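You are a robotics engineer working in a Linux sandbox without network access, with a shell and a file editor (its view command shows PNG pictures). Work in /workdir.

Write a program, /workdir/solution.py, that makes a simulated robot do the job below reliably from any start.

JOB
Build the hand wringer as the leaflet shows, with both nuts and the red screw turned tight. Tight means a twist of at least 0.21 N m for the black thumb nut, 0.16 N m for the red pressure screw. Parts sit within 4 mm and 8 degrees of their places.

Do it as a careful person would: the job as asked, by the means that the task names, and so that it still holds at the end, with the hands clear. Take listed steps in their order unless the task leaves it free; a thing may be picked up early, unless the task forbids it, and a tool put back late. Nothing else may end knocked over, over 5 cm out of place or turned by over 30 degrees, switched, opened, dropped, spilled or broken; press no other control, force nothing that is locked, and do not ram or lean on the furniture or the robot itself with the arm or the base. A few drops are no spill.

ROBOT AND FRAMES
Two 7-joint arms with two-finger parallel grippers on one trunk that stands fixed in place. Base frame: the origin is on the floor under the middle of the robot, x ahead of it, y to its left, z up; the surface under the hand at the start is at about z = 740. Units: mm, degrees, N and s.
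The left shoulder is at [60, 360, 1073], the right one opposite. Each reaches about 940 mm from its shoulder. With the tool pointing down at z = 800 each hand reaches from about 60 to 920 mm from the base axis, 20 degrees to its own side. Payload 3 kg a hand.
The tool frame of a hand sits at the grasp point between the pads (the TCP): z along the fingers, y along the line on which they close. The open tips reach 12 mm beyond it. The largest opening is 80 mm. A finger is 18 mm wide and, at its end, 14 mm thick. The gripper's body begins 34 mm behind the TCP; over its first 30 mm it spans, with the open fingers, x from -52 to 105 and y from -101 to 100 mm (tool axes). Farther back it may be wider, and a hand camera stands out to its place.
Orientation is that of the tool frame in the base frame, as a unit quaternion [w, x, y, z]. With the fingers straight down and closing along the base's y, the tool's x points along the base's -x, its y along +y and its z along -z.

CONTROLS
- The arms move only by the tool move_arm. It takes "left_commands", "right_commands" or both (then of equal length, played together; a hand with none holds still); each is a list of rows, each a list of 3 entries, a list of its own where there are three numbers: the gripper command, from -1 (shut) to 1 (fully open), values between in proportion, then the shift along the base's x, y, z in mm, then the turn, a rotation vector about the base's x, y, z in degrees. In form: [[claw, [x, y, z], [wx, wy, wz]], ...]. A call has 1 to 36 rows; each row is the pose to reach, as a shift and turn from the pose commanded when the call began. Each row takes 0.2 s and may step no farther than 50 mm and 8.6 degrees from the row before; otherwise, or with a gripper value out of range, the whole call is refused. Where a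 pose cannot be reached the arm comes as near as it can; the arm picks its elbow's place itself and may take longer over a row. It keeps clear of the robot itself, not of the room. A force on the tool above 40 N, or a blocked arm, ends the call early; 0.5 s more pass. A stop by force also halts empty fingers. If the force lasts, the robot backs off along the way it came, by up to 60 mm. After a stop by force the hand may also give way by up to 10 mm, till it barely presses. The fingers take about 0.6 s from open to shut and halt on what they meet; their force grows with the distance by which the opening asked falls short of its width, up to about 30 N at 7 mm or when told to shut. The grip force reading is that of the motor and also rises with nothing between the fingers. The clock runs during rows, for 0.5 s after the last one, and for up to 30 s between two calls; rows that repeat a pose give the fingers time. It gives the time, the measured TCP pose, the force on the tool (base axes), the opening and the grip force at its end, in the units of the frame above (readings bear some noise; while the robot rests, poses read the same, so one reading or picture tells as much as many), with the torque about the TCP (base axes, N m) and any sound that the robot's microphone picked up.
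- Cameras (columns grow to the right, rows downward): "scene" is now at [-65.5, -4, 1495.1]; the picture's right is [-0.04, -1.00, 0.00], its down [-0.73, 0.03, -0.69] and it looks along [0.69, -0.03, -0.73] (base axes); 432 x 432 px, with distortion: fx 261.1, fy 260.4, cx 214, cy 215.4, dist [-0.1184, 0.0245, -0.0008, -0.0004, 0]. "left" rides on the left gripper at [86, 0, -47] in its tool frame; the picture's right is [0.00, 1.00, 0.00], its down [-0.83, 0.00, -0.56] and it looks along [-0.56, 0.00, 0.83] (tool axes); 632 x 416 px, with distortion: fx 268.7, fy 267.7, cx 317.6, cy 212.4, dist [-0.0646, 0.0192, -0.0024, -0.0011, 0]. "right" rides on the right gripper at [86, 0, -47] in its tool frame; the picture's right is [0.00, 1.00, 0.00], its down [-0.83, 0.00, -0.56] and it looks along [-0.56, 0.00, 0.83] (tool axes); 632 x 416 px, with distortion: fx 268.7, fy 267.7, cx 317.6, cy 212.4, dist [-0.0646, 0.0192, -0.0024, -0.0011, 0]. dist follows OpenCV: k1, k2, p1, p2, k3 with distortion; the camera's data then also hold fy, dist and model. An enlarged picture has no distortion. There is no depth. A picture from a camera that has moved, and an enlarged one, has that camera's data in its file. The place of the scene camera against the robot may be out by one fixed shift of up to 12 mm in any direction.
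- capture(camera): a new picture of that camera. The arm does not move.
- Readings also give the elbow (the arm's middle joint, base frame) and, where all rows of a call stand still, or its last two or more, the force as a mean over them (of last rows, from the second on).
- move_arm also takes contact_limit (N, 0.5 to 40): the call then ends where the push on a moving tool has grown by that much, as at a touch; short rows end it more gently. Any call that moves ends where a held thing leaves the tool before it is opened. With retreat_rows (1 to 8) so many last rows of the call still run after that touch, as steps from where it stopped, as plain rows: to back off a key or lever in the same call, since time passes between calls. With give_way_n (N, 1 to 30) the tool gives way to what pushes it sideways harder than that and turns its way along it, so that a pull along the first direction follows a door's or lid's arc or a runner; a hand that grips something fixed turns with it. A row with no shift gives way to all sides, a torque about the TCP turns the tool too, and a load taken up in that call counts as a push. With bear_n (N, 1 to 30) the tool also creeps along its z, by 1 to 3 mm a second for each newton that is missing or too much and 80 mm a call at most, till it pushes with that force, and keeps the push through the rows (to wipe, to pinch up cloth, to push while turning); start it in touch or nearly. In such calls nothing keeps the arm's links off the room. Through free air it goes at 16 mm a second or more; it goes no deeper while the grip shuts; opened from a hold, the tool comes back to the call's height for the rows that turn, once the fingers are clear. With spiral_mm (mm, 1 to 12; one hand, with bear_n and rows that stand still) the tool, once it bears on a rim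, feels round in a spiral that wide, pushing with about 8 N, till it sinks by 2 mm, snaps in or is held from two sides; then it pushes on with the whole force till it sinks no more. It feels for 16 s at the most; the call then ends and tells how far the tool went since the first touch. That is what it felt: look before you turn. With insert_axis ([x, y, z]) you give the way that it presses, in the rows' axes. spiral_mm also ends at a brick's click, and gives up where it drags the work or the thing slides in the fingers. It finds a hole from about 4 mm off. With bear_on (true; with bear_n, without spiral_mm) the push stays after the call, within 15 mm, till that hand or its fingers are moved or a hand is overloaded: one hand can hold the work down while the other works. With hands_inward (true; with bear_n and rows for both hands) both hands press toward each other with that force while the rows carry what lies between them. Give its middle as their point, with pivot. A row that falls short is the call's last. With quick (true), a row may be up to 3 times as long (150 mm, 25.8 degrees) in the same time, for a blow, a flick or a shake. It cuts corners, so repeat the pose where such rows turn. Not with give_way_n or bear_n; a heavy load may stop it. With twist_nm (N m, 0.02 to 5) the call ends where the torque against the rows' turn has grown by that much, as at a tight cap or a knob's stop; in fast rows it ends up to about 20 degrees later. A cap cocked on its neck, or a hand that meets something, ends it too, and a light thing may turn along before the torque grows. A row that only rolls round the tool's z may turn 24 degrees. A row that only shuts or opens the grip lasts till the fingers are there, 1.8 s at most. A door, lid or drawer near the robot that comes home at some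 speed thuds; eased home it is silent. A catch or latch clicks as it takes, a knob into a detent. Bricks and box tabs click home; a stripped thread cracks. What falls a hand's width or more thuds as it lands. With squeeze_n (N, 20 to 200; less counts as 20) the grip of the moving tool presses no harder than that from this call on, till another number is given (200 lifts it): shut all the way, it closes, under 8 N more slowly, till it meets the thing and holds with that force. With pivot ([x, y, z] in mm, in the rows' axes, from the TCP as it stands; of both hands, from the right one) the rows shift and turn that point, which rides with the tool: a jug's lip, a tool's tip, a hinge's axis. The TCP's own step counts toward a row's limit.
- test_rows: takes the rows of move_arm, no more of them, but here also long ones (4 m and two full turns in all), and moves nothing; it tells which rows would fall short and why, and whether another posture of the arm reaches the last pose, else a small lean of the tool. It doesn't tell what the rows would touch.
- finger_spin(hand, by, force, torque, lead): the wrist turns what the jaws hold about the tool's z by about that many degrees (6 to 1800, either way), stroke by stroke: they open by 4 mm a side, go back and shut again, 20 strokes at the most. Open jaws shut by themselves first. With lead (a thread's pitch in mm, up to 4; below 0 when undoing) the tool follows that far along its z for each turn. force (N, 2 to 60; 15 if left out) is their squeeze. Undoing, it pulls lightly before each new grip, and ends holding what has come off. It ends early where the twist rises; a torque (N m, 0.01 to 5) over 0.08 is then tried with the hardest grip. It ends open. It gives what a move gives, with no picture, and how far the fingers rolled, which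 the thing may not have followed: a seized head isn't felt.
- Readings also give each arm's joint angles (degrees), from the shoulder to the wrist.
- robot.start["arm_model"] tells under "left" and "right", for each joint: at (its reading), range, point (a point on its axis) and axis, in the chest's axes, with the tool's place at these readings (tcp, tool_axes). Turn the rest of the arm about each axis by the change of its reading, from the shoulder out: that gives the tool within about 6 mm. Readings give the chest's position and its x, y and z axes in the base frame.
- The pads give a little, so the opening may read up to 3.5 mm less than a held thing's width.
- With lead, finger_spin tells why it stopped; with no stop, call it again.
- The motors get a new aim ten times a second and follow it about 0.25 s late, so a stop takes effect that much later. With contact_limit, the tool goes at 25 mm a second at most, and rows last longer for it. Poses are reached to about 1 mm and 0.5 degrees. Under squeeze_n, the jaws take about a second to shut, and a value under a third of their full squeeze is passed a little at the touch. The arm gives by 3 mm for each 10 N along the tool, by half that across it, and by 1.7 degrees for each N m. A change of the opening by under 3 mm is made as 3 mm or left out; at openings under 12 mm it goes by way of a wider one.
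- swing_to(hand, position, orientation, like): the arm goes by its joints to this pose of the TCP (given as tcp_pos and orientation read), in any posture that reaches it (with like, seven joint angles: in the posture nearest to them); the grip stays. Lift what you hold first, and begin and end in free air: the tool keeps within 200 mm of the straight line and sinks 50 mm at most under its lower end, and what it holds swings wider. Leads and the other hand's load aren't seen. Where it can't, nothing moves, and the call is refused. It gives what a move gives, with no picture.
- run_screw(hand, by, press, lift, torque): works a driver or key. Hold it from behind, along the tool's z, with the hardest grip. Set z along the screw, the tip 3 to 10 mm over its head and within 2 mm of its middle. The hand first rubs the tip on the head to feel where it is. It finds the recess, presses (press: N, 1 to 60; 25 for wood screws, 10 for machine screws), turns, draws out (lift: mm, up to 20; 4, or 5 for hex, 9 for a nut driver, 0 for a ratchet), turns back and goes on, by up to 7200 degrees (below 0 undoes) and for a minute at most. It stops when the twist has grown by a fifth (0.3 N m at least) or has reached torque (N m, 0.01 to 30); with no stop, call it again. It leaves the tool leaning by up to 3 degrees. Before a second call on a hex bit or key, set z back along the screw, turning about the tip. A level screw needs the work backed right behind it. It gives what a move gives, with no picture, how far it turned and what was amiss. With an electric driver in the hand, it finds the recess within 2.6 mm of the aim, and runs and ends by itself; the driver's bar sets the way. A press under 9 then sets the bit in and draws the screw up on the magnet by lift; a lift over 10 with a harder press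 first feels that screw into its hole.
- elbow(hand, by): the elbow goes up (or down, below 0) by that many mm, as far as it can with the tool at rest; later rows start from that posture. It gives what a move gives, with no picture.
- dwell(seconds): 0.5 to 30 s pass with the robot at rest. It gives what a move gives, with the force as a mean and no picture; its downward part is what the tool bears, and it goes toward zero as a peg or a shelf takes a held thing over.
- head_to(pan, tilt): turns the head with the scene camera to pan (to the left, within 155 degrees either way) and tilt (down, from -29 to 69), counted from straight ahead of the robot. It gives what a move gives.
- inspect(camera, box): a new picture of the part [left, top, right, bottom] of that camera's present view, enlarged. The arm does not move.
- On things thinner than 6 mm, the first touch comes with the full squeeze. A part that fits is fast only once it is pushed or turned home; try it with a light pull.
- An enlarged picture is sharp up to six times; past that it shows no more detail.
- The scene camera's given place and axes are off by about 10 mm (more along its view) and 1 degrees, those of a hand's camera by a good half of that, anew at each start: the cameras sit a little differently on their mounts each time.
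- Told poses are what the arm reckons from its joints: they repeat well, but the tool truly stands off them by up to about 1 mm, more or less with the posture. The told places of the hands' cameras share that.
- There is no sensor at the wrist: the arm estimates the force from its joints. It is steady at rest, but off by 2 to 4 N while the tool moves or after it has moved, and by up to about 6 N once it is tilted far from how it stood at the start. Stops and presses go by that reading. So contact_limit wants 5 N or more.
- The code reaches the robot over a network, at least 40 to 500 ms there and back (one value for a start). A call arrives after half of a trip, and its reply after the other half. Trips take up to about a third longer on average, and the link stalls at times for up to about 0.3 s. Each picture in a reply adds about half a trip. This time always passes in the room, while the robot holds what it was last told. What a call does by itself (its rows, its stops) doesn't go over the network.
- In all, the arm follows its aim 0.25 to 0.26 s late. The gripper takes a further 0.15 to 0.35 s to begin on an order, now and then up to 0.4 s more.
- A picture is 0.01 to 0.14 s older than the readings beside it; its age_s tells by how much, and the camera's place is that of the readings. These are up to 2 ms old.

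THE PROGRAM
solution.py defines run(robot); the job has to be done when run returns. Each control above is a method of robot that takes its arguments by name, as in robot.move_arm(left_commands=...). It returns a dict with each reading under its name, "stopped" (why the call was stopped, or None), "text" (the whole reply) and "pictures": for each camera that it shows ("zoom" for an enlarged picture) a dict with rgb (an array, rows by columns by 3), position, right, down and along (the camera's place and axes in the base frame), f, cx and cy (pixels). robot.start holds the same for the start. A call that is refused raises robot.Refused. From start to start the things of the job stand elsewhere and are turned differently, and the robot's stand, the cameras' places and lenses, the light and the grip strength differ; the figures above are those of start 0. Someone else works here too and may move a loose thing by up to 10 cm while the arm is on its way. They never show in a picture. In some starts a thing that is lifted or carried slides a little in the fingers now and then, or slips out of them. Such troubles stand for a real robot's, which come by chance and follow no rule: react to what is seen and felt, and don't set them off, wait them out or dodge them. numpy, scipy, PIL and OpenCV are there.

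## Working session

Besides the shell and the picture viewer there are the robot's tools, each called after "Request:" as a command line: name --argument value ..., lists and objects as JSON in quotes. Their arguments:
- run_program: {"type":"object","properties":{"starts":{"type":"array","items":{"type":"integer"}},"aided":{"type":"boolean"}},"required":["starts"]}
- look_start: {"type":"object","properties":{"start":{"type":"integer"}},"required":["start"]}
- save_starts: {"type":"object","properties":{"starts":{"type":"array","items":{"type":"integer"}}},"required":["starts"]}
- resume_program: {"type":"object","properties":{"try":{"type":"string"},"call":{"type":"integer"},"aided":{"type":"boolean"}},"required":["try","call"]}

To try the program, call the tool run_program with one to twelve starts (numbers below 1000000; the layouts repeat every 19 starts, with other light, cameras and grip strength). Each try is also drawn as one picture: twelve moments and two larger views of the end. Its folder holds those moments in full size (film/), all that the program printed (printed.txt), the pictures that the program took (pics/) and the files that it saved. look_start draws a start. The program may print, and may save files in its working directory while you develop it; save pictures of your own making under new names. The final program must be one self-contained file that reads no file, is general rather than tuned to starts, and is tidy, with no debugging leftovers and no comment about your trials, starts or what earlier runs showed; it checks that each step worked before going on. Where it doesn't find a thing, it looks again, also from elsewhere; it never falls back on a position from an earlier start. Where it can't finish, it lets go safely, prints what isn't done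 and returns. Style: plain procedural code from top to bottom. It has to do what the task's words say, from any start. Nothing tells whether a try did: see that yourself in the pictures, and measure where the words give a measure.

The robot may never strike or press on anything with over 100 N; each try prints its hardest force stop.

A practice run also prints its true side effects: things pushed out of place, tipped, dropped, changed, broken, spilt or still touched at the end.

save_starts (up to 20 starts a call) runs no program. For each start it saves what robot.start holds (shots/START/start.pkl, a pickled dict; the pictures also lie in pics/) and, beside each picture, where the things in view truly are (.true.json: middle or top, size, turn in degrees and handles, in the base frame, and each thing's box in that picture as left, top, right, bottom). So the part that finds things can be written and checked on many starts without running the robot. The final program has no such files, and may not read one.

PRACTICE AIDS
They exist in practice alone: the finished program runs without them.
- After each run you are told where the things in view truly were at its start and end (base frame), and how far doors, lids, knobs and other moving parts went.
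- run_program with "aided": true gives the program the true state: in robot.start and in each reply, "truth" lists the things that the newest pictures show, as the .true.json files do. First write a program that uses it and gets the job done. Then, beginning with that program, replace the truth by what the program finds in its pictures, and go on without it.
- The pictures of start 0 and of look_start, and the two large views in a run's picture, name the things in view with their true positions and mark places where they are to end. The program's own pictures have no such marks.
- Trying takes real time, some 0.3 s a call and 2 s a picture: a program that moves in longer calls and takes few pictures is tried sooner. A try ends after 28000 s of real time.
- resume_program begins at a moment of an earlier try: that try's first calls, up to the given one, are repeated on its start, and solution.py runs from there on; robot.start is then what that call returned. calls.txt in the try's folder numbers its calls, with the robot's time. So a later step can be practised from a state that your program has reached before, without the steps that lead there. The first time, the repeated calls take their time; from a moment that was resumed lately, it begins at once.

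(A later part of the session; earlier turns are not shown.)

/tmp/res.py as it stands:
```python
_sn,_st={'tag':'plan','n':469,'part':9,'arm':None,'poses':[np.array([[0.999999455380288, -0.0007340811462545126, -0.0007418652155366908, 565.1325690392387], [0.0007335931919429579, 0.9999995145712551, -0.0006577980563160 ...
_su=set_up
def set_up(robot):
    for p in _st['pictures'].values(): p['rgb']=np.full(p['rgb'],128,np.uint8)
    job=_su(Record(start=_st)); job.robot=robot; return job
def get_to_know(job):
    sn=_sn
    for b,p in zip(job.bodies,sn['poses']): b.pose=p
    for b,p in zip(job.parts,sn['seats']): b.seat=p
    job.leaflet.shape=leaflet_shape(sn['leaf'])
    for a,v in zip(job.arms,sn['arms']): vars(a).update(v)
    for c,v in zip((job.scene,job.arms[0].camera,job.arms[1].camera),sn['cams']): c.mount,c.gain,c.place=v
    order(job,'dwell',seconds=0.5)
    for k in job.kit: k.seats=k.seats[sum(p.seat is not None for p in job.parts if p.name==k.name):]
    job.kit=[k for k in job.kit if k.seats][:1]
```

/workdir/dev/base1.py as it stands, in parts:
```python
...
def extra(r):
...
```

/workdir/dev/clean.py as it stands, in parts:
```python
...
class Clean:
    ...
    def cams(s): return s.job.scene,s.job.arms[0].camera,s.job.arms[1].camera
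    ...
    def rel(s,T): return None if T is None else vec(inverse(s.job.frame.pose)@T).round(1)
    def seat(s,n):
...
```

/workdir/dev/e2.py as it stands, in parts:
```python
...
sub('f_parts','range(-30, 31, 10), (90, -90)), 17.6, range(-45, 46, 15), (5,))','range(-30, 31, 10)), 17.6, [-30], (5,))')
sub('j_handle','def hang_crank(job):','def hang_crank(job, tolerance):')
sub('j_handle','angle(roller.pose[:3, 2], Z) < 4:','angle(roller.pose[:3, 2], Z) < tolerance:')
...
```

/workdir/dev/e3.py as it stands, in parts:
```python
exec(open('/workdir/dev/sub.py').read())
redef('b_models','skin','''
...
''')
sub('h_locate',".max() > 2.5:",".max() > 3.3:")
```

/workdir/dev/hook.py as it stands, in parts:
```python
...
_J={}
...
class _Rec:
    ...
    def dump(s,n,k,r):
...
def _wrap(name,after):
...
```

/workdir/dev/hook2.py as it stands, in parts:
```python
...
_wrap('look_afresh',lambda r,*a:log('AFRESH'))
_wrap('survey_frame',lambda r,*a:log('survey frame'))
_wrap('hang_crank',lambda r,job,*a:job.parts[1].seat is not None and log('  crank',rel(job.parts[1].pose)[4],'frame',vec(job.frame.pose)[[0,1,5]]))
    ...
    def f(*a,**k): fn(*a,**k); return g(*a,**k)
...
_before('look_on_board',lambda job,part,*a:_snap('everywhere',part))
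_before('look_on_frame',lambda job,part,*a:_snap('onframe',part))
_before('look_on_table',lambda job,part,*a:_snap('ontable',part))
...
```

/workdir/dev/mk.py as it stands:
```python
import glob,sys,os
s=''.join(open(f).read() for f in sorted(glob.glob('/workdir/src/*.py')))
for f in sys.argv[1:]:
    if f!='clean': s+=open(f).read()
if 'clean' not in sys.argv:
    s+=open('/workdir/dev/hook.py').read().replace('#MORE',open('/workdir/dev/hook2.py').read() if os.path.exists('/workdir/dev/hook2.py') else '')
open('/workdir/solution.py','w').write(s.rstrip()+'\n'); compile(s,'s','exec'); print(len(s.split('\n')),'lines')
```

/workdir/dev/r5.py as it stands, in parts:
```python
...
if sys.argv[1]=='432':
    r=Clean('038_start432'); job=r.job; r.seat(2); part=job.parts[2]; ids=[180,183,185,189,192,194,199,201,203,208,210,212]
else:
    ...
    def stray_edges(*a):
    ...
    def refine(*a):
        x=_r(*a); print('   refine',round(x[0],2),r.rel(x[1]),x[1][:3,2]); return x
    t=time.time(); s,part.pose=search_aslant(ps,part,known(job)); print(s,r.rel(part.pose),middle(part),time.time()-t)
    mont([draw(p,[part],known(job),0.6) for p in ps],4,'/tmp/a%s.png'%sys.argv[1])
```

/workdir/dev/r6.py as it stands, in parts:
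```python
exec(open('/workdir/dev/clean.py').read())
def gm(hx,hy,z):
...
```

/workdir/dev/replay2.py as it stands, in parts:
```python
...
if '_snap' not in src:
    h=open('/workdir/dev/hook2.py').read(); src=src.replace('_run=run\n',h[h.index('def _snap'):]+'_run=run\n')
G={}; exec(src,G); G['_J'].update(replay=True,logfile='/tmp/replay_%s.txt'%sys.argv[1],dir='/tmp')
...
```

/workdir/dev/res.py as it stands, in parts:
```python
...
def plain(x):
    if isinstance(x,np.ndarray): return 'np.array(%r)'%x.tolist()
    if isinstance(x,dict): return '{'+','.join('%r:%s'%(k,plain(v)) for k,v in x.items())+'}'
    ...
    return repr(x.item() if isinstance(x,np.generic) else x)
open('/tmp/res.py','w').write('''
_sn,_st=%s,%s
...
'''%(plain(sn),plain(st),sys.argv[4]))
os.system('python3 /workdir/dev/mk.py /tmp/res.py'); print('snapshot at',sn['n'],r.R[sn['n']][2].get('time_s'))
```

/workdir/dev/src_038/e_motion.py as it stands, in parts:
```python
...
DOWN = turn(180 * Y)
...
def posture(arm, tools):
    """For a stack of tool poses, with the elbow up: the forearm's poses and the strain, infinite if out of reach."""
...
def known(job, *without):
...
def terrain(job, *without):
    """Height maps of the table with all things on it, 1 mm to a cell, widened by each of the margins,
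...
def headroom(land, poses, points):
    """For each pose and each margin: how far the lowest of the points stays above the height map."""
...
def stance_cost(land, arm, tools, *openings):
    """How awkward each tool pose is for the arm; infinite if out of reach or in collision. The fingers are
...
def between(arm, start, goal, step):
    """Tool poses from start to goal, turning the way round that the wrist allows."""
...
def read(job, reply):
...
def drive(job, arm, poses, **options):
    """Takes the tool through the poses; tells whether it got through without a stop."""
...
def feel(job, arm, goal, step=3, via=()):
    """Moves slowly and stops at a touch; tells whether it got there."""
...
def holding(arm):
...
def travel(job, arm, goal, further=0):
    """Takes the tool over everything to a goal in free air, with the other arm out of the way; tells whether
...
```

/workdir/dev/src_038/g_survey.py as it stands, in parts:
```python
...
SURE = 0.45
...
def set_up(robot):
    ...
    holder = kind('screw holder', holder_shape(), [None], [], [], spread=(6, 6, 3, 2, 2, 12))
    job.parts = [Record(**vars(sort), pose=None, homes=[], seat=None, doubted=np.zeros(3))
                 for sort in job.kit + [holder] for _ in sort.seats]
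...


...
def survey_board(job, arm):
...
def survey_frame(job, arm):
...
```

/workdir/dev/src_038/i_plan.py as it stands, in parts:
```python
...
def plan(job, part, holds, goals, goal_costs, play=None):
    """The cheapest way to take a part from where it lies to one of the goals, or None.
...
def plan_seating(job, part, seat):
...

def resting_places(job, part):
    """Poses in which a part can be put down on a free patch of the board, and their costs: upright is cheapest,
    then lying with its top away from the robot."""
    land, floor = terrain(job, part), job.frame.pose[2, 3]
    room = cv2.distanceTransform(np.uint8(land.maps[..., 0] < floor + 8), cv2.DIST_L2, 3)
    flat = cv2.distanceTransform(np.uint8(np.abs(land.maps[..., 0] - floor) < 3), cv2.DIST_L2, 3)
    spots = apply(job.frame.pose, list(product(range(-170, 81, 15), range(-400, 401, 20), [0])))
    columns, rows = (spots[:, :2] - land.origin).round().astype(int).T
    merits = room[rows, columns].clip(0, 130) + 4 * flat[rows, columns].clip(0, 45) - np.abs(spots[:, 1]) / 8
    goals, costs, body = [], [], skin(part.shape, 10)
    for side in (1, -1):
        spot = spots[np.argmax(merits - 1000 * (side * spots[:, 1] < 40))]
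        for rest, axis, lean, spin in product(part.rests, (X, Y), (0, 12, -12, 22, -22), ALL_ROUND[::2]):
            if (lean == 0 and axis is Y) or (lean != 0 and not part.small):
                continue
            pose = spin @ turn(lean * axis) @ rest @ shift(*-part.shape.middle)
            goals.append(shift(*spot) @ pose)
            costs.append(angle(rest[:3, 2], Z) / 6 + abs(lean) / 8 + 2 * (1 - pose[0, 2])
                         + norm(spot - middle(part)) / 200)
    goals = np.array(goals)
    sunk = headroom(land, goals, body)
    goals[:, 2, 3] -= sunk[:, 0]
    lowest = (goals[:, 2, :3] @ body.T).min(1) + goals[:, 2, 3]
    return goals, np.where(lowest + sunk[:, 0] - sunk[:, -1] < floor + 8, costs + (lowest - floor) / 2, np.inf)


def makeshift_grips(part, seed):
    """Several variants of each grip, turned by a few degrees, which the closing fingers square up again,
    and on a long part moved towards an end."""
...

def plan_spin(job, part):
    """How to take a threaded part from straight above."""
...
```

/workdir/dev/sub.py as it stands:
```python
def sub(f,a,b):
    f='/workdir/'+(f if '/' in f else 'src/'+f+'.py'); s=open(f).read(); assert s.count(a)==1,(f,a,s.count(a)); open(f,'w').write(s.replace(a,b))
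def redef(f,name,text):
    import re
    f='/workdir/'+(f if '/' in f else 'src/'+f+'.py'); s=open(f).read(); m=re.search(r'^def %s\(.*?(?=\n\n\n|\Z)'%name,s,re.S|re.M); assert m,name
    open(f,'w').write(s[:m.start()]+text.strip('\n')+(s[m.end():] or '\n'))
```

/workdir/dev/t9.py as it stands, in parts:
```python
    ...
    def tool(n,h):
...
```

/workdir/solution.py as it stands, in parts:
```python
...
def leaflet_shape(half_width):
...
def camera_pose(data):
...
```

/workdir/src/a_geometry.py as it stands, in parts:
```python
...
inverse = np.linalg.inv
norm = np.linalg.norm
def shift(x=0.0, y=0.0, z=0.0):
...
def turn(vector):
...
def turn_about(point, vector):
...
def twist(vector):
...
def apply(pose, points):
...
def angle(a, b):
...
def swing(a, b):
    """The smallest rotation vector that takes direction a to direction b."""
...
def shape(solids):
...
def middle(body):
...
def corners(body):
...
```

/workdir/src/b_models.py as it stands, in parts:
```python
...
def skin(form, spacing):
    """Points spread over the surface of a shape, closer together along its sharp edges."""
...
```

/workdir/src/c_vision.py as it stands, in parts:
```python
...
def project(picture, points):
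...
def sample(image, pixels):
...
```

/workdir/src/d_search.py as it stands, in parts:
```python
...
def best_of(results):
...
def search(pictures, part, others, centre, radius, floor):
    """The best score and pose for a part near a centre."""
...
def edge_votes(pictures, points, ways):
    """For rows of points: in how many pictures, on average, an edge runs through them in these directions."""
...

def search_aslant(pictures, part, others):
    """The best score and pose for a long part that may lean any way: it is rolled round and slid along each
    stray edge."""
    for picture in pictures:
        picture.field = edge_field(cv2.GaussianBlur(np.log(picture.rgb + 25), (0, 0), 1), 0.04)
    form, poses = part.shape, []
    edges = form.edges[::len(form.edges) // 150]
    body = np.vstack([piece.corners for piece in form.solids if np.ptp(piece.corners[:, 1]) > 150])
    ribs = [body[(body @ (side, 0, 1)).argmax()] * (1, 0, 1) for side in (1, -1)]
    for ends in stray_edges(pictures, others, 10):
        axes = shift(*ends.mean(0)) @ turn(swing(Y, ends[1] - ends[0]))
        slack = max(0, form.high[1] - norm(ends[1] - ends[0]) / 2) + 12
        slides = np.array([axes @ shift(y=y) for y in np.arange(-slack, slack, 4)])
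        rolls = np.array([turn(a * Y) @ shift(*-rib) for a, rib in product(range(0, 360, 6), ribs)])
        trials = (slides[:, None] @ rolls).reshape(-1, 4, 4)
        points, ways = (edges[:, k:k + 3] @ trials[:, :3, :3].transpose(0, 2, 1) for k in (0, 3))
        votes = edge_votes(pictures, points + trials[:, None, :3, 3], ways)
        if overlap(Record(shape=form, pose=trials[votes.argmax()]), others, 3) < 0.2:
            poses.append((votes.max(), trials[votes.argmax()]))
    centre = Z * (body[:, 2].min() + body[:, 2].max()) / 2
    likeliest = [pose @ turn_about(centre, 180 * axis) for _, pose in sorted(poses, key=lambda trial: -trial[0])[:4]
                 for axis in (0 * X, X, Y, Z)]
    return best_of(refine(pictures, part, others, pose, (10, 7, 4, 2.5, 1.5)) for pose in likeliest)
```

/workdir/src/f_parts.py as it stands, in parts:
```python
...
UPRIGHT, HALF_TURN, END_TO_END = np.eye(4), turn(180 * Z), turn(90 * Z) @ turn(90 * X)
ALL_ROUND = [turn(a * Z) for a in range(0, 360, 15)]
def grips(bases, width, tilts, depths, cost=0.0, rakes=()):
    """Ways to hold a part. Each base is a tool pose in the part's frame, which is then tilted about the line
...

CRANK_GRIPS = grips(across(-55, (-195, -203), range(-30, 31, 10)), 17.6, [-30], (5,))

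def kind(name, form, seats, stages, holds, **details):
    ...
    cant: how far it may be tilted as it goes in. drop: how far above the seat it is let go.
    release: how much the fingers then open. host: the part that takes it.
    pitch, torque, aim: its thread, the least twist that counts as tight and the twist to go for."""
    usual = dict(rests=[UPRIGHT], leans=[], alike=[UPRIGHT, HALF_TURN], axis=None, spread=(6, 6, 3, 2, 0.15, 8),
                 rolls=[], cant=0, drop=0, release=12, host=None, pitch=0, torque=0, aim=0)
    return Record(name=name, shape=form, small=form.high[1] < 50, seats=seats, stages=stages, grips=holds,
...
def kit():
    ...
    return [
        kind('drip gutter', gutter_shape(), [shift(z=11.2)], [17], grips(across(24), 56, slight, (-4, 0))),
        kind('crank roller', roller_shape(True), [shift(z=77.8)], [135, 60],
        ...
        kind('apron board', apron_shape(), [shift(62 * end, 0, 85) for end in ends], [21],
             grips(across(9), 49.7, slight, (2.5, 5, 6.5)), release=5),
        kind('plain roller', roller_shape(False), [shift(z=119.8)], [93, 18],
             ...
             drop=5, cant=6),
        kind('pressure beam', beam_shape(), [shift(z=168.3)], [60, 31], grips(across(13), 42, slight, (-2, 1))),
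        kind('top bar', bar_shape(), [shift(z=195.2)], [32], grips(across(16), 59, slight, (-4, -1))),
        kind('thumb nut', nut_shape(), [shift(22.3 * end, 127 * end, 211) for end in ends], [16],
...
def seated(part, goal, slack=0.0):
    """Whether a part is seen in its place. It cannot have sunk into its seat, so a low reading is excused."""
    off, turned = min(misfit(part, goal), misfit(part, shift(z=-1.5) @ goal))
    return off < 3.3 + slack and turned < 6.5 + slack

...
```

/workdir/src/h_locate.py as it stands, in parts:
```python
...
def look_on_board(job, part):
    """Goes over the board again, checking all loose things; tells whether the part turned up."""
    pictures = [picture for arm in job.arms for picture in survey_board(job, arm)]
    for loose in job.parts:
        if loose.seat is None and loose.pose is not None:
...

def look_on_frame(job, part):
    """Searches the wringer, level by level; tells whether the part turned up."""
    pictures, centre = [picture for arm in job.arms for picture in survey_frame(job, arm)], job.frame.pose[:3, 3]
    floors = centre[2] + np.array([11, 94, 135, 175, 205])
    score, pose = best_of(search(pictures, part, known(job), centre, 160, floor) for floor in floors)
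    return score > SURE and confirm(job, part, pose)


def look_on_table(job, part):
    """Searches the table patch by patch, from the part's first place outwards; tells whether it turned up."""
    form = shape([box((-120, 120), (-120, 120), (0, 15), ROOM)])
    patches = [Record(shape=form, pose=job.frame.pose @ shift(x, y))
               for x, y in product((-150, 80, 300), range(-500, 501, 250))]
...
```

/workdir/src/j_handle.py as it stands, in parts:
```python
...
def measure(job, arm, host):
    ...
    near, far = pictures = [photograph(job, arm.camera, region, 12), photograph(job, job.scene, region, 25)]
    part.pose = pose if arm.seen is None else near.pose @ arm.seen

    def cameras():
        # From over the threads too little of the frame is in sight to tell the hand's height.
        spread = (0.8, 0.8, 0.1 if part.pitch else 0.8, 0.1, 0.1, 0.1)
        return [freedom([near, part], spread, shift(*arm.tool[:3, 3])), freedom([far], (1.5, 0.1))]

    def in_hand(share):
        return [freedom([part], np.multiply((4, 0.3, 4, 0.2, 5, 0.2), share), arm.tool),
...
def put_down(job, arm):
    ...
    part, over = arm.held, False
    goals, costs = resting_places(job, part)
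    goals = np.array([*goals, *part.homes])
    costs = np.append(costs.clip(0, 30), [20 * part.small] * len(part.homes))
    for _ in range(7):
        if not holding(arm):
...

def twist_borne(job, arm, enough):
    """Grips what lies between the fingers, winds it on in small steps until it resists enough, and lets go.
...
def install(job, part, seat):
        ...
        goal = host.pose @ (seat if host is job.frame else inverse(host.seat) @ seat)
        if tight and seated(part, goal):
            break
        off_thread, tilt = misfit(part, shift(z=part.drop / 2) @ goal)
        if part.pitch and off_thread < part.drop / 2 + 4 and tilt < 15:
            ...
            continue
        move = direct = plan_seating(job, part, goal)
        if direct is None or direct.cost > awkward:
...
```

```bash
cd /workdir; python3 - <<'E'
exec(open('/workdir/dev/sub.py').read())
redef('d_search','search_aslant','''
def search_aslant(pictures, part, others):
    """The best score and pose for a long part that may lean any way: it is rolled round and slid along each
    stray edge."""
    form, found = part.shape, []
    edges = form.edges[::len(form.edges) // 150]
    ribs = [max(form.solids[0].corners, key=np.array([side, 0, 1]).dot) * (1, 0, 1) for side in (1, -1)]
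    rolls = np.array([way @ turn(a * Y) @ shift(*-rib)
                      for way, a, rib in product((UPRIGHT, HALF_TURN), range(0, 360, 6), ribs)])
    for ends in stray_edges(pictures, others, 12):
        axes = shift(*ends.mean(0)) @ turn(swing(Y, ends[1] - ends[0]))
        slack = max(0, form.high[1] - norm(ends[1] - ends[0]) / 2) + 12
        trials = np.vstack([axes @ shift(y=y) @ rolls for y in np.arange(-slack, slack, 4)])
        points, ways = (edges[:, k:k + 3] @ trials[:, :3, :3].transpose(0, 2, 1) for k in (0, 3))
        votes = edge_votes(pictures, points + trials[:, None, :3, 3], ways)
        found += [trials[votes.argmax()] @ way for way in (UPRIGHT, upside_down(form))]
    loose = Record(shape=form, spread=(6, 4), small=False)
    results = [refine(pictures, loose, others, pose, (10, 7, 4, 2.5, 1.5)) for pose in found]
    score, pose = best_of((score + 0.03 * pose[2, 2], pose) for score, pose in results)
    if pose is not None and part.axis is not None:
        pose = pose @ turn(np.degrees(np.arctan2(pose[2, 0], pose[2, 2])) * Y)
    return score, pose


def upside_down(form):
    """Half a turn of a long part about the middle line of its body."""
    heights = np.hstack([piece.corners[:, 2] for piece in form.solids if np.ptp(piece.corners[:, 1]) > 150])
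    return shift(z=heights.min() + heights.max()) @ turn(180 * Y)


def looks_smooth(pictures, gutter):
    """Whether no lines run along inside the gutter's rim, so that it must be showing its bottom."""
    across, along = np.meshgrid(np.arange(-21, 21.1, 0.7), np.arange(-96, 96.1, 0.7))
    grid = apply(gutter.pose, np.dstack([across, along, np.full(across.shape, gutter.shape.high[2])]))
    for picture in pictures:
        grey = np.log(sample(picture.rgb, project(picture, grid)).mean(2) + 20)
        lines = np.abs(ndimage.gaussian_filter(grey, (12, 1.5), order=(0, 2), mode='nearest'))
        if np.median(lines[:, 3:-3].max(1)) > 0.009:
            return False
    return True
''')
sub('h_locate','''                part.pose = pose
                return True
    return False


def find_crank''','''                part.pose = pose
                part.overturned = not part.small and part.axis is None and (
                    pose[2, 2] < -0.5 or pose[2, 2] > 0.5 and part.hollow and looks_smooth(pictures, part))
                return True
    return False


def find_crank''')
sub('h_locate','''    pictures = [picture for arm in job.arms for picture in survey_board(job, arm)]
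''','''    pictures = job.overview = [picture for arm in job.arms for picture in survey_board(job, arm)]
''')
redef('h_locate','look_on_frame','''
def look_on_frame(job, part):
    """Searches the wringer level by level, and for a long part all that it might lean on as well; tells whether
    the part turned up."""
    pictures, centre = [picture for arm in job.arms for picture in survey_frame(job, arm)], job.frame.pose[:3, 3]
    floors = centre[2] + np.array([11, 94, 135, 175, 205])
    results = [search(pictures, part, known(job), centre, 160, floor) for floor in floors]
    if not part.small:
        results.append(search_aslant(job.overview + pictures, part, known(job)))
    score, pose = best_of(results)
    return score > SURE and confirm(job, part, pose)
''')
sub('g_survey',"seat=None, doubted=np.zeros(3))","seat=None, overturned=False, doubted=np.zeros(3))")
sub('f_parts','''CRANK_GRIPS =''','''def by_edge(half_width, thickness):
    """Ways to hold a flat part that stands on a long edge."""
    bases = [shift(side * (half_width - 8), 0, thickness / 2) @ base
             for side in (1, -1) for base in across(0, (0, 25, -25), [90 * side])]
    return grips(bases, thickness, [0], (3,), 10, [11])


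CRANK_GRIPS =''')
sub('f_parts',"host=None, pitch=0,","host=None, hollow=False, pitch=0,")
sub('f_parts',"host: the part that takes it.","host: the part that takes it. hollow: whether it is open on top.")
sub('f_parts',"[17], grips(across(24), 56, slight, (-4, 0))),","[17],\n             grips(across(24), 56, slight, (-4, 0)) + by_edge(28, 24), hollow=True),")
sub('f_parts',"(2.5, 5, 6.5)), release=5","(2.5, 5, 6.5)) + by_edge(25, 8.6), release=5")
sub('f_parts',"[60, 31], grips(across(13), 42, slight, (-2, 1))),","[60, 31],\n             grips(across(13), 42, slight, (-2, 1)) + by_edge(21, 13)),")
sub('f_parts',"[32], grips(across(16), 59, slight, (-4, -1))),","[32],\n             grips(across(16), 59, slight, (-4, -1)) + by_edge(29, 16), leans=[turn(180 * Y)]),")
redef('i_plan','resting_places','''
def resting_places(job, part):
    """Poses in which a part can be put down, on a free patch of the board or where it was easy to take, and their
    costs: upright is cheapest, then lying with its top away from the robot."""
    land, floor = terrain(job, part), job.frame.pose[2, 3]
    room = cv2.distanceTransform(np.uint8(land.maps[..., 0] < floor + 8), cv2.DIST_L2, 3)
    flat = cv2.distanceTransform(np.uint8(np.abs(land.maps[..., 0] - floor) < 3), cv2.DIST_L2, 3)
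    spots = apply(job.frame.pose, list(product(range(-170, 81, 15), range(-400, 401, 20), [0])))
    columns, rows = (spots[:, :2] - land.origin).round().astype(int).T
    merits = room[rows, columns].clip(0, 130) + 4 * flat[rows, columns].clip(0, 45) - np.abs(spots[:, 1]) / 8
    if part.small:
        spots = [spots[np.argmax(merits - 1000 * (side * spots[:, 1] < 40))] for side in (1, -1)]
        leans = [0 * X] + [a * axis for axis, a in product((X, Y), (12, -12, 22, -22))]
    else:
        spots, leans = spots[np.argsort(-room[rows, columns])[:60:3]], [0 * Y, 58 * Y, -58 * Y]
    goals, costs, body = [], [], skin(part.shape, 10)
    for spot, rest, lean, spin in product(spots, part.rests, leans, ALL_ROUND[::2]):
        pose = spin @ turn(lean) @ rest @ shift(*-part.shape.middle)
        goals.append(shift(*spot) @ pose)
        costs.append(angle(rest[:3, 2], Z) / 6 + norm(lean) / 8 + 2 * (1 - pose[0, 2])
                     + norm(spot - middle(part)) / 200)
    goals = np.array(goals)
    sunk = headroom(land, goals, body)
    goals[:, 2, 3] -= sunk[:, 0]
    lowest = (goals[:, 2, :3] @ body.T).min(1) + goals[:, 2, 3]
    costs = np.where(lowest + sunk[:, 0] - sunk[:, -1] < floor + 8, costs + (lowest - floor) / 2, np.inf)
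    return np.array([*goals, *part.homes]), np.append(costs, [20 * part.small] * len(part.homes))
''')
sub('i_plan','''    goals, costs = resting_places(job, part)
    # Nothing''','''    goals, costs = resting_places(job, part)
    goals, costs = goals[costs <= costs.min() + 100], costs[costs <= costs.min() + 100]
    # Nothing''')
sub('i_plan','''def plan_spin(''','''def plan_turnover(job, part):
    """How to turn a long part over: it is taken by one end, stood on the other and lowered, so that it swivels
    between the fingers. Gives a move with the tool's arc from where the part stands and the part's pose at the
    arc's start against its last one; or None."""
    places, costs = resting_places(job, part)
    usable = (costs <= costs.min() + 100) & (places[:, 2, 2] > 0.9)
    flip, end, moves = upside_down(part.shape), part.shape.high[1], []
    top = flip if part.pose[2, 2] < 0 else UPRIGHT
    shares = np.linspace(0, 1, 60)
    stands = [shift(z=10 * share) @ turn_about(-end * Y, 66 * (1 - share) * X) @ flip @ top for share in shares]
    for tilt in (46, 54, 62, 70):
        holds = grips([top @ across(flip[2, 3] / 2 + 4, [end - 18])[0]], part.grips[0].width, [tilt], (2, 7))
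        arc = np.array([stand @ holds[0].pose @ turn((180 - tilt) * share * Y) for stand, share in zip(stands, shares)])
        arc = inverse(arc[0]) @ arc

        def goal_costs(land, arm, tools):
            stances = [stance_cost(land, arm, tools @ step, holds[0].opening) for step in arc[14::15]]
            return costs[usable] + np.max(stances, axis=0)

        move = plan(job, part, holds, places[usable] @ stands[0], goal_costs) if usable.any() else None
        if move is not None:
            move.arc, move.place = arc, move.goal @ inverse(stands[0])
            moves.append(move)
    return min(moves, key=lambda move: move.cost, default=None)


def plan_spin(''')
sub('i_plan','''Gives a move with the tool's arc from where the part stands and the part's pose at the
    arc's start against its last one; or None."""''','''Gives a move, with the tool's arc and the place where the part ends, or None."""''')
sub('j_handle','''    goals = np.array([*goals, *part.homes])
    costs = np.append(costs.clip(0, 30), [20 * part.small] * len(part.homes))
''','''    costs = costs.clip(0, 30)
''')
sub('j_handle','''def twist_borne(''','''def turn_over(job, part, move):
    """Takes a long part by one end, stands it on the other and lays it down the other way up."""
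    arm, standing = move.arm, move.goal @ move.grip.pose
    if not grasp(job, part, move):
        return
    if not lift(job, arm):
        let_go(job, arm, move.grip.opening)
    elif travel(job, arm, shift(z=40) @ standing, 40) and holding(arm):
        feel(job, arm, standing)
        drive(job, arm, between(arm, arm.tool, standing, 3) + list(standing @ move.arc), contact_limit=25)
        let_go(job, arm, move.grip.opening)
        part.pose = move.place
    else:
        put_down(job, arm)


def twist_borne(''')
sub('j_handle','''        if tight and seated(part, goal):
            break
        off_thread''','''        move = plan_turnover(job, part) if part.overturned else None
        if move is not None:
            turn_over(job, part, move)
            continue
        if tight and seated(part, goal):
            break
        off_thread''')
sub('j_handle',"move = direct = plan_seating(job, part, goal)","move = direct = None if part.overturned else plan_seating(job, part, goal)")
sub('f_parts',"    return off < 3.3 + slack and turned < 6.5 + slack","    return off < 3.3 + slack and turned < 6.5 + slack and not part.overturned")
sub('dev/hook2.py',"_wrap('survey_frame'","_wrap('turn_over',lambda r,job,part,m:log('TURNED',rel(part.pose),rel(m.arm.tool@DOWN)))\n_wrap('looks_smooth',lambda r,*a:r and log('SMOOTH'))\n_wrap('search_aslant',lambda r,*a:log('aslant',r[0],rel(r[1]),_J['dt']))\n_wrap('survey_frame'")
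E
grep -n "crank roller', roller" -A4 src/f_parts.py | head; cat > dev/r7.py <<'E'
exec(open('/workdir/dev/r5.py').read())
home=Clean('038_start'+sys.argv[1]).job.parts[job.parts.index(part) if 0 else [p is part for p in job.parts].index(True)].pose; part.homes=[home@s for s in part.alike]
t=time.time(); s,part.pose=search_aslant(ps,part,known(job)); print(s,r.rel(part.pose),time.time()-t)
for f,a in((plan_seating,(job.frame.pose@part.seats[0],)),(plan_regrip,()),(plan_turnover,())):
    t=time.time(); m=f(job,part,*a); print(m and (m.arm.name,m.cost,r.rel(part.pose@m.same@m.grip.pose@DOWN),r.rel(m.goal@m.grip.pose@DOWN)),time.time()-t)
if m: print(r.rel(m.place),[r.rel(m.goal@m.grip.pose@a@DOWN) for a in m.arc[[0,1,30,59]]])
E
export OMP_NUM_THREADS=1; python3 dev/r7.py 432 > /tmp/o1 2>&1 & python3 dev/r7.py 435 > /tmp/o2 2>&1; wait; cat /tmp/o1 /tmp/o2; sed -n 56,72p runs/038_start435/calls.txt | tr '\n' ';'; echo; awk '$2>290 && $2<325' runs/038_start432/calls.txt | tr '\n' ';'
```

```text
56:        kind('crank roller', roller_shape(True), [shift(z=77.8)], [135, 60],
57-             grips(across(0, (0, -15, -30), [0, 4, -4, 8, -8, *range(-108, 109, 12)], (90, -90)), 42, [0], (3,)),
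58-             rests=[turn(78 * Y), turn(-78 * Y)], alike=[UPRIGHT], axis=Y, spread=(6, 6, 3, 2, 12, 8),
59-             rolls=range(-80, 81, 20)),
60-        kind('apron board', apron_shape(), [shift(62 * end, 0, 85) for end in ends], [21],
0.8332615503119355 [   9.3  195.   119.3   13.8  -82.9 -153.2] 64.1871988773346
('left', np.float64(6.027482430401609), array([  7.2, 204.1, 125.9, -27.7, -41.1, -78.5]), array([ 62. ,  -0.5,  96.4,   9.4,   9.4, -89.6])) 0.2798573970794678
('left', np.float64(7.598417199046208), array([  6.5, 206.9, 128.7, -27.7, -41.1, -78.5]), array([-94.1, 395.7,  21.7,  -0.1,  11.9,  -0.1])) 1.1583068370819092
('left', np.float64(14.86638224707855), array([  8. , 133.8, 232.7,  13.5,   6.7, -80. ]), array([-125. ,  395.9,  250.5,   67.2,    0.1,  166.9])) 1.520038366317749
[-95.5 395.7   6.4   0.   -0.1 -90. ] [array([-125. ,  395.9,  250.5,   67.2,    0.1,  166.9]), array([-120.3,  395.9,  248.5,   66.2,    0.1,  167.3]), array([ -9.7, 395.7, 156.4,  33.6,   0.1, 176.8]), array([ 31.6, 395.6,  20.1,  -0.2,   0.1, 180. ])]
0.9195994120870459 [-112.4  -73.1   30.1    2.1   18.1  -60.7] 73.43710970878601
('left', np.float64(5.599486140582272), array([-132.7,  -91.1,   52.8,    1. ,   22.5, -151.5]), array([  0. , -29.2,  31.3,   9.4,   9.4, -89.6])) 0.7218384742736816
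('right', np.float64(7.313660348034248), array([-133.5,  -91.5,   52.8,   13.7,   10.9,   28.6]), array([-119.6, -433.1,   22.9,   -0.2,    1.4,   -0.1])) 0.7902374267578125
None 1.1661722660064697
56 164.1 s move_arm;57 164.5 s inspect;58 168.6 s move_arm;59 170.1 s elbow;60 173.4 s move_arm;61 173.8 s inspect;62 178.3 s move_arm;63 178.8 s inspect;64 183.1 s move_arm;65 183.5 s inspect;66 188.4 s move_arm;67 189.7 s elbow;68 193.1 s move_arm;69 194.3 s elbow;70 194.7 s inspect;71 199.1 s move_arm;72 199.5 s inspect;
148 294.9 s move_arm;149 296.9 s move_arm;150 297.0 s inspect;151 300.1 s move_arm;152 301.1 s elbow;153 301.2 s inspect;154 305.3 s move_arm;155 305.4 s inspect;156 309.3 s move_arm;157 309.5 s inspect;158 314.0 s move_arm;159 315.2 s elbow;160 318.2 s move_arm;161 318.4 s inspect;162 322.5 s move_arm;163 322.6 s inspect;
```

```bash
cd /workdir; cat > dev/r8.py <<'E'
import sys; sys.argv.append('435')
exec(open('/workdir/dev/r5.py').read())
home=Clean('038_start435').job.parts[0].pose; part.homes=[home@s for s in part.alike]
part.pose=job.frame.pose@twist(np.array([-112.4,-73.1,30.1,2.1,18.1,-60.7]))
_p=plan
def plan(job,part,holds,goals,gc,play=None):
    land=terrain(job,part); picks=np.array([part.pose@s@g.start for g in holds[::2] for s in part.alike])
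    for arm in job.arms:
        tools=goals@holds[0].pose; a=gc(land,arm,tools); b=stance_cost(land,arm,tools)
        print(arm.name,'tilt',angle(picks[:2,:3,2],-Z),'posture',posture(arm,picks)[1][:2],'pick',stance_cost(land,arm,picks,70),'goals',len(goals),np.isfinite(a).sum(),np.isfinite(b).sum(),(a+b).min())
    return _p(job,part,holds,goals,gc,play)
plan_turnover(job,part)
E
OMP_NUM_THREADS=1 python3 dev/r8.py;  sed -n 44,57p runs/038_start435/calls.txt | tr '\n' ';'; echo; sed -n 136,151p runs/038_start432/calls.txt | tr '\n' ';'; for s in 435 432; do echo; grep -n inspect runs/038_start$s/calls.txt | cut -d: -f1 | paste - <(ls runs/038_start$s/pics/*zoom.png | xargs -n1 basename) | head -75 | tail -55| tr '\n\t' '; '; done
```

```text
left tilt [54.85 41.44] posture [ inf 0.85] pick [ inf 2.51  inf 2.51] goals 2 0 0 inf
right tilt [54.85 41.44] posture [inf inf] pick [inf inf inf inf] goals 2 0 1 inf
left tilt [62.43 48.81] posture [ inf 0.97] pick [ inf 2.92  inf 2.92] goals 2 0 0 inf
right tilt [62.43 48.81] posture [inf inf] pick [inf inf inf inf] goals 2 0 1 inf
left tilt [70.06 56.31] posture [ inf 1.49] pick [ inf 4.15  inf 3.66] goals 2 0 0 inf
right tilt [70.06 56.31] posture [inf inf] pick [inf inf inf inf] goals 2 0 1 inf
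left tilt [77.73 63.9 ] posture [ inf 2.87] pick [ inf 5.82  inf 5.73] goals 2 0 0 inf
right tilt [77.73 63.9 ] posture [inf inf] pick [inf inf inf inf] goals 2 0 1 inf
44 124.0 s inspect;45 129.5 s move_arm;46 129.9 s inspect;47 136.6 s move_arm;48 140.4 s move_arm;49 140.8 s inspect;50 145.5 s move_arm;51 145.9 s inspect;52 151.1 s move_arm;53 153.1 s move_arm;54 156.2 s move_arm;55 161.8 s move_arm;56 164.1 s move_arm;57 164.5 s inspect;
136 264.1 s elbow;137 266.3 s move_arm;138 266.4 s inspect;139 271.4 s move_arm;140 271.5 s inspect;141 276.9 s move_arm;142 279.1 s move_arm;143 280.1 s elbow;144 280.2 s inspect;145 284.9 s move_arm;146 287.1 s move_arm;147 289.9 s move_arm;148 294.9 s move_arm;149 296.9 s move_arm;150 297.0 s inspect;151 300.1 s move_arm;
49 064_zoom.png;51 067_zoom.png;57 074_zoom.png;61 080_zoom.png;63 082_zoom.png;65 085_zoom.png;70 091_zoom.png;72 093_zoom.png;74 096_zoom.png;79 102_zoom.png;81 104_zoom.png;83 107_zoom.png;87 111_zoom.png;89 114_zoom.png;92 117_zoom.png;95 121_zoom.png;98 124_zoom.png;101 128_zoom.png;103 130_zoom.png;105 132_zoom.png;108 136_zoom.png;110 138_zoom.png;112 140_zoom.png;115 144_zoom.png;118 147_zoom.png;121 151_zoom.png;125 155_zoom.png;128 158_zoom.png;130 161_zoom.png;132 163_zoom.png;135 166_zoom.png;137 168_zoom.png;140 172_zoom.png;144 176_zoom.png;146 178_zoom.png;150 183_zoom.png;155 188_zoom.png;158 192_zoom.png;163 197_zoom.png;166 200_zoom.png;168 203_zoom.png;171 206_zoom.png;175 210_zoom.png;177 212_zoom.png;179 215_zoom.png;181 217_zoom.png;183 219_zoom.png;186 222_zoom.png;189 225_zoom.png;193 230_zoom.png;195 232_zoom.png;197 234_zoom.png;199 236_zoom.png;202 240_zoom.png;205 243_zoom.png;
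49 062_zoom.png;56 072_zoom.png;57 073_zoom.png;59 075_zoom.png;60 076_zoom.png;62 078_zoom.png;63 079_zoom.png;66 083_zoom.png;68 085_zoom.png;72 090_zoom.png;73 091_zoom.png;75 093_zoom.png;78 097_zoom.png;81 100_zoom.png;82 101_zoom.png;84 103_zoom.png;86 106_zoom.png;90 110_zoom.png;95 116_zoom.png;96 117_zoom.png;98 120_zoom.png;99 121_zoom.png;101 123_zoom.png;102 124_zoom.png;104 126_zoom.png;105 127_zoom.png;109 131_zoom.png;110 132_zoom.png;112 135_zoom.png;113 136_zoom.png;115 138_zoom.png;116 139_zoom.png;120 143_zoom.png;121 144_zoom.png;124 148_zoom.png;126 150_zoom.png;129 153_zoom.png;131 156_zoom.png;133 158_zoom.png;134 159_zoom.png;138 163_zoom.png;140 166_zoom.png;144 170_zoom.png;150 177_zoom.png;153 180_zoom.png;155 183_zoom.png;157 185_zoom.png;161 189_zoom.png;163 192_zoom.png;165 194_zoom.png;169 199_zoom.png;171 201_zoom.png;173 203_zoom.png;177 208_zoom.png;179 210_zoom.png;
```

```bash
cd /workdir; python3 - <<'E'
exec(open('/workdir/dev/sub.py').read())
sub('i_plan','''    spots = apply(job.frame.pose, list(product(range(-170, 81, 15), range(-400, 401, 20), [0])))
''','''    back = 80 if part.small else 185
    spots = apply(job.frame.pose, list(product(range(-170, back + 15, 15), range(-400, 401, 20), [0])))
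''')
sub('i_plan','costs + (lowest - floor) / 2,','costs + (lowest - floor).clip(0) / 2,')
sub('i_plan','on a free patch of the board or where it was easy to take, and their\n    costs: upright','on a free patch or where it was easy to take, and their costs:\n    upright')
sub('i_plan','back = 80 if part.small else 185','back = 80 if part.small else 190')
sub('i_plan','range(-170, back + 15, 15)','range(-170, back + 1, 15)')
E
OMP_NUM_THREADS=1 python3 dev/r8.py
cat > dev/resc.py <<'E'
# resc.py run nseated lost nkinds [extra.py]: solution.py that goes on from a clean run
exec(open('/workdir/dev/clean.py').read())
r=Clean(sys.argv[1]); job=r.job; homes=[None if p.pose is None else [p.pose@s for s in p.alike] for p in job.parts]; r.seat(int(sys.argv[2])); lost=int(sys.argv[3])
def plain(x):
    if isinstance(x,np.ndarray): return 'np.array(%r)'%x.tolist()
    if isinstance(x,dict): return '{'+','.join('%r:%s'%(k,plain(v)) for k,v in x.items())+'}'
    if isinstance(x,(list,tuple)): return '['+','.join(map(plain,x))+']'
    return repr(x.item() if isinstance(x,np.generic) else x)
sn=dict(poses=[b.pose for b in job.bodies],seats=[p.seat for p in job.parts],leaf=job.leaflet.shape.high[1],cams=[(c.mount,c.gain) for c in r.cams()],lost=lost,homes=homes[lost])
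open('/tmp/res.py','w').write('''
_sn=%s
_su=set_up
def set_up(robot):
    st=dict(robot.dwell(seconds=0.5)); st['pictures']={c:robot.capture(camera=c)['pictures'][c] for c in('scene','left','right')}
    robot.f.seek(0); robot.f.truncate(); robot.dump('start',{},st); _J['n']=0
    job=_su(Record(start=st)); job.robot=robot; job.scene.place=camera_pose(st['pictures']['scene'])
    job.arms[0].usual_joints=[8.1,4.8,4.1,106.8,-0.4,68.4,12.4]; job.arms[1].usual_joints=[1.3,-4.4,1.9,120.7,0.2,63.7,3.1]
    return job
def get_to_know(job):
    sn=_sn
    for b,p in zip(job.bodies,sn['poses']): b.pose=p
    for b,p in zip(job.parts,sn['seats']): b.seat=p
    job.leaflet.shape=leaflet_shape(sn['leaf'])
    if sn['lost']>=0: job.parts[sn['lost']].pose=None; job.parts[sn['lost']].homes=sn['homes']
    for c,v in zip((job.scene,job.arms[0].camera,job.arms[1].camera),sn['cams']): c.mount,c.gain=v
    for k in job.kit: k.seats=k.seats[sum(p.seat is not None for p in job.parts if p.name==k.name):]
    job.kit=[k for k in job.kit if k.seats][:%s]
'''%(plain(sn),sys.argv[4]))
os.system('python3 /workdir/dev/mk.py /tmp/res.py '+' '.join(sys.argv[5:]))
E
printf 'def hang_crank(job,t): return True\n' > /tmp/nocrank.py; python3 dev/resc.py 038_start435 0 0 1 /tmp/nocrank.py
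```

```text
left tilt [54.85 41.44] posture [ inf 0.85] pick [ inf 2.51  inf 2.51] goals 98 3 13 18.40571547428715
right tilt [54.85 41.44] posture [inf inf] pick [inf inf inf inf] goals 98 0 2 inf
left tilt [62.43 48.81] posture [ inf 0.97] pick [ inf 2.92  inf 2.92] goals 98 4 18 13.409833722100158
right tilt [62.43 48.81] posture [inf inf] pick [inf inf inf inf] goals 98 0 1 inf
left tilt [70.06 56.31] posture [ inf 1.49] pick [ inf 4.15  inf 3.66] goals 98 5 24 10.893304639903766
right tilt [70.06 56.31] posture [inf inf] pick [inf inf inf inf] goals 98 0 2 inf
left tilt [77.73 63.9 ] posture [ inf 2.87] pick [ inf 5.82  inf 5.73] goals 98 5 23 9.196413343327755
right tilt [77.73 63.9 ] posture [inf inf] pick [inf inf inf inf] goals 98 0 2 inf
2003 lines
```

Request:
resume_program --try "038_start435" --call 56

```text
start 435: the program ran to its end; ended at 487 s after 110 calls; force stops 0; side effects: none; picture: runs/039_start435/film.png
truly, at the start (base frame, mm): drip gutter middle [575.0, -385.0, 761.0], turned 0.0 degrees; crank roller middle [494.0, 28.0, 765.0], turned -90.0 degrees; plain roller middle [575.0, 276.0, 770.0], turned 0.0 degrees; bearing block middle [750.0, 450.0, 764.0], turned -90.0 degrees; red spring middle [750.0, 330.0, 761.0], turned -90.0 degrees; apron board middle [570.0, 365.0, 759.0], turned 0.0 degrees; bearing block middle [750.0, 390.0, 764.0], turned -90.0 degrees; red spring middle [750.0, 275.0, 761.0], turned -90.0 degrees; apron board middle [570.0, 447.0, 759.0], turned 0.0 degrees; black pressure beam middle [575.0, -210.0, 761.0], turned 0.0 degrees; green top bar middle [575.0, -292.0, 766.0], turned 0.0 degrees; black thumb nut middle [764.0, -187.0, 756.0], turned -96.0 degrees; black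 thumb nut middle [751.0, -242.0, 756.0], turned -55.0 degrees; red pressure screw middle [745.0, -380.0, 784.0], turned -90.0 degrees; wringer frame middle [665.0, 50.0, 860.0], turned -90.0 degrees; blue work board middle [600.0, 30.0, 747.0], turned -90.0 degrees
truly, at the end (base frame, mm): drip gutter middle [665.0, 50.0, 772.0], turned 90.0 degrees; crank roller middle [494.0, 28.0, 765.0], turned -90.0 degrees; plain roller middle [575.0, 276.0, 770.0], turned 0.0 degrees; bearing block middle [750.0, 450.0, 764.0], turned -90.0 degrees; red spring middle [750.0, 330.0, 761.0], turned -90.0 degrees; apron board middle [570.0, 365.0, 759.0], turned 0.0 degrees; bearing block middle [750.0, 390.0, 764.0], turned -90.0 degrees; red spring middle [750.0, 275.0, 761.0], turned -90.0 degrees; apron board middle [570.0, 447.0, 759.0], turned 0.0 degrees; black pressure beam middle [575.0, -210.0, 761.0], turned 0.0 degrees; green top bar middle [575.0, -292.0, 766.0], turned 0.0 degrees; black thumb nut middle [764.0, -187.0, 756.0], turned -96.0 degrees; black thumb nut middle [751.0, -242.0, 756.0], turned -55.0 degrees; red pressure screw middle [745.0, -380.0, 784.0], turned -90.0 degrees
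Not done: crank roller, apron board, apron board, plain roller, bearing block, bearing block, red spring, red spring, pressure beam, top bar, thumb nut, thumb nut, pressure screw
```

```bash
cd /workdir; grep -v "elbow\|stock" runs/039_start435/log.txt | cut -c1-230;  python3 - <<'E'
import cv2,numpy as np,glob
fs=sorted(glob.glob('runs/039_start435/film/*.png'))
ims=[cv2.putText(cv2.resize(cv2.imread(f)[50:270,130:510],(520,300)),f.split('/')[-1],(2,14),0,0.5,(0,255,255)) for f in fs[:12]]
cv2.imwrite('/tmp/b.png',np.vstack([np.hstack(ims[i:i+3]) for i in range(3,12,3)]))
E
python3 dev/resc.py 038_start432 2 2 1 /tmp/nocrank.py
```

```text
 260.0 #27 survey frame
 283.3 #36 survey frame
 283.3 #36 aslant 0.8833794537310188 [-112.4  -73.2   30.2    1.9   17.9  -60.7] 46.8
 324.4 #42 SMOOTH
 324.4 #42 look drip gutter True [-112.8  -73.1   29.8    2.    17.4  -61.1] 0.8 3.6
 324.4 #42 on frame True
 324.4 #42 plan drip gutter left 23.9 w 56 70 pick [-184.7 -118.9   56.8   47.2   32.3 -148.7] put [174.9 188.1 168.9 -52.9 -52.9 -78.3] 3.9
 324.4 #42 plan drip gutter left 21.9 w 56 70 pick [-184.9 -119.    56.6   57.9   34.6 -146.2] put [174.9 187.9 169.1 -46.8 -46.8 -81. ] 0.4
 324.4 #42 plan drip gutter left 21.8 w 56 70 pick [-185.  -119.    56.4   68.5   36.6 -143. ] put [206.2 388.4 178.5  27.  -47.   55.7] 0.4
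 324.4 #42 plan drip gutter left 22.0 w 56 70 pick [-185.2 -119.    56.2   79.    38.6 -139.1] put [206.3 388.6 178.7  22.9 -39.8  56.9] 0.4
 351.4 #50 grasp True 56.1 [-113.9  -74.1   29.8    2.    17.4  -60.9] 0.86
 392.4 #62 TURNED [190.  360.   -0.1  -0.1   0.1 150. ] [145.3 284.1  72.   -0.8   0.3  60.2]
 404.6 #69 look drip gutter True [188.4 356.6  -4.7   1.4   2.2 150.1] 0.58 2.4
 404.6 #69 plan drip gutter left 3.2 w 56 70 pick [ 189.3  357.8   15.4   10.2    6.8 -119.6] put [  0.    0.8  31.3   9.4   9.4 -89.6] 0.2
 419.5 #74 grasp True 55.9 [188.  355.5  -4.6   1.4   2.2 150.2] 0.8
 442.1 #81   measure True [   0.2    2.    54.5   -0.6    0.7 -179.7] tool in part [ 0.3  0.2 23.3 -9.1  9.5 89.6] 0.88 0.4
 449.2 #84   measure True [   0.3    0.1   28.1    0.2   -0.1 -179.7] tool in part [ 0.3  0.8 23.7 -8.9  9.4 89.5] 0.93 0.3
 451.8 #87   measure True [  0.3   0.3  27.8  -0.1   0.1 179.7] tool in part [ 0.3  0.9 23.9 -8.8  9.5 89.5] 0.92 0.3
 454.4 #90   measure True [ -0.7  -1.3  28.5  -0.2   0.1 179.8] tool in part [ 0.5  0.4 23.9 -8.8  9.5 89.5] 0.92 0.3
 459.2 #94   measure True [  0.2   0.3  10.6   0.4  -0.5 179.6] tool in part [ 0.6  0.2 23.8 -8.6  9.9 89.7] 0.86 0.5
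 459.2 #94 insert True 55.6
 477.2 #102 look drip gutter True [-0.6 -0.  10.9 -0.1  1.5 -0.2] 0.88 3.7
 477.2 #102 DONE drip gutter [0.1 1.5]
 486.5 #106 end cpu 122.511003684
2003 lines
```

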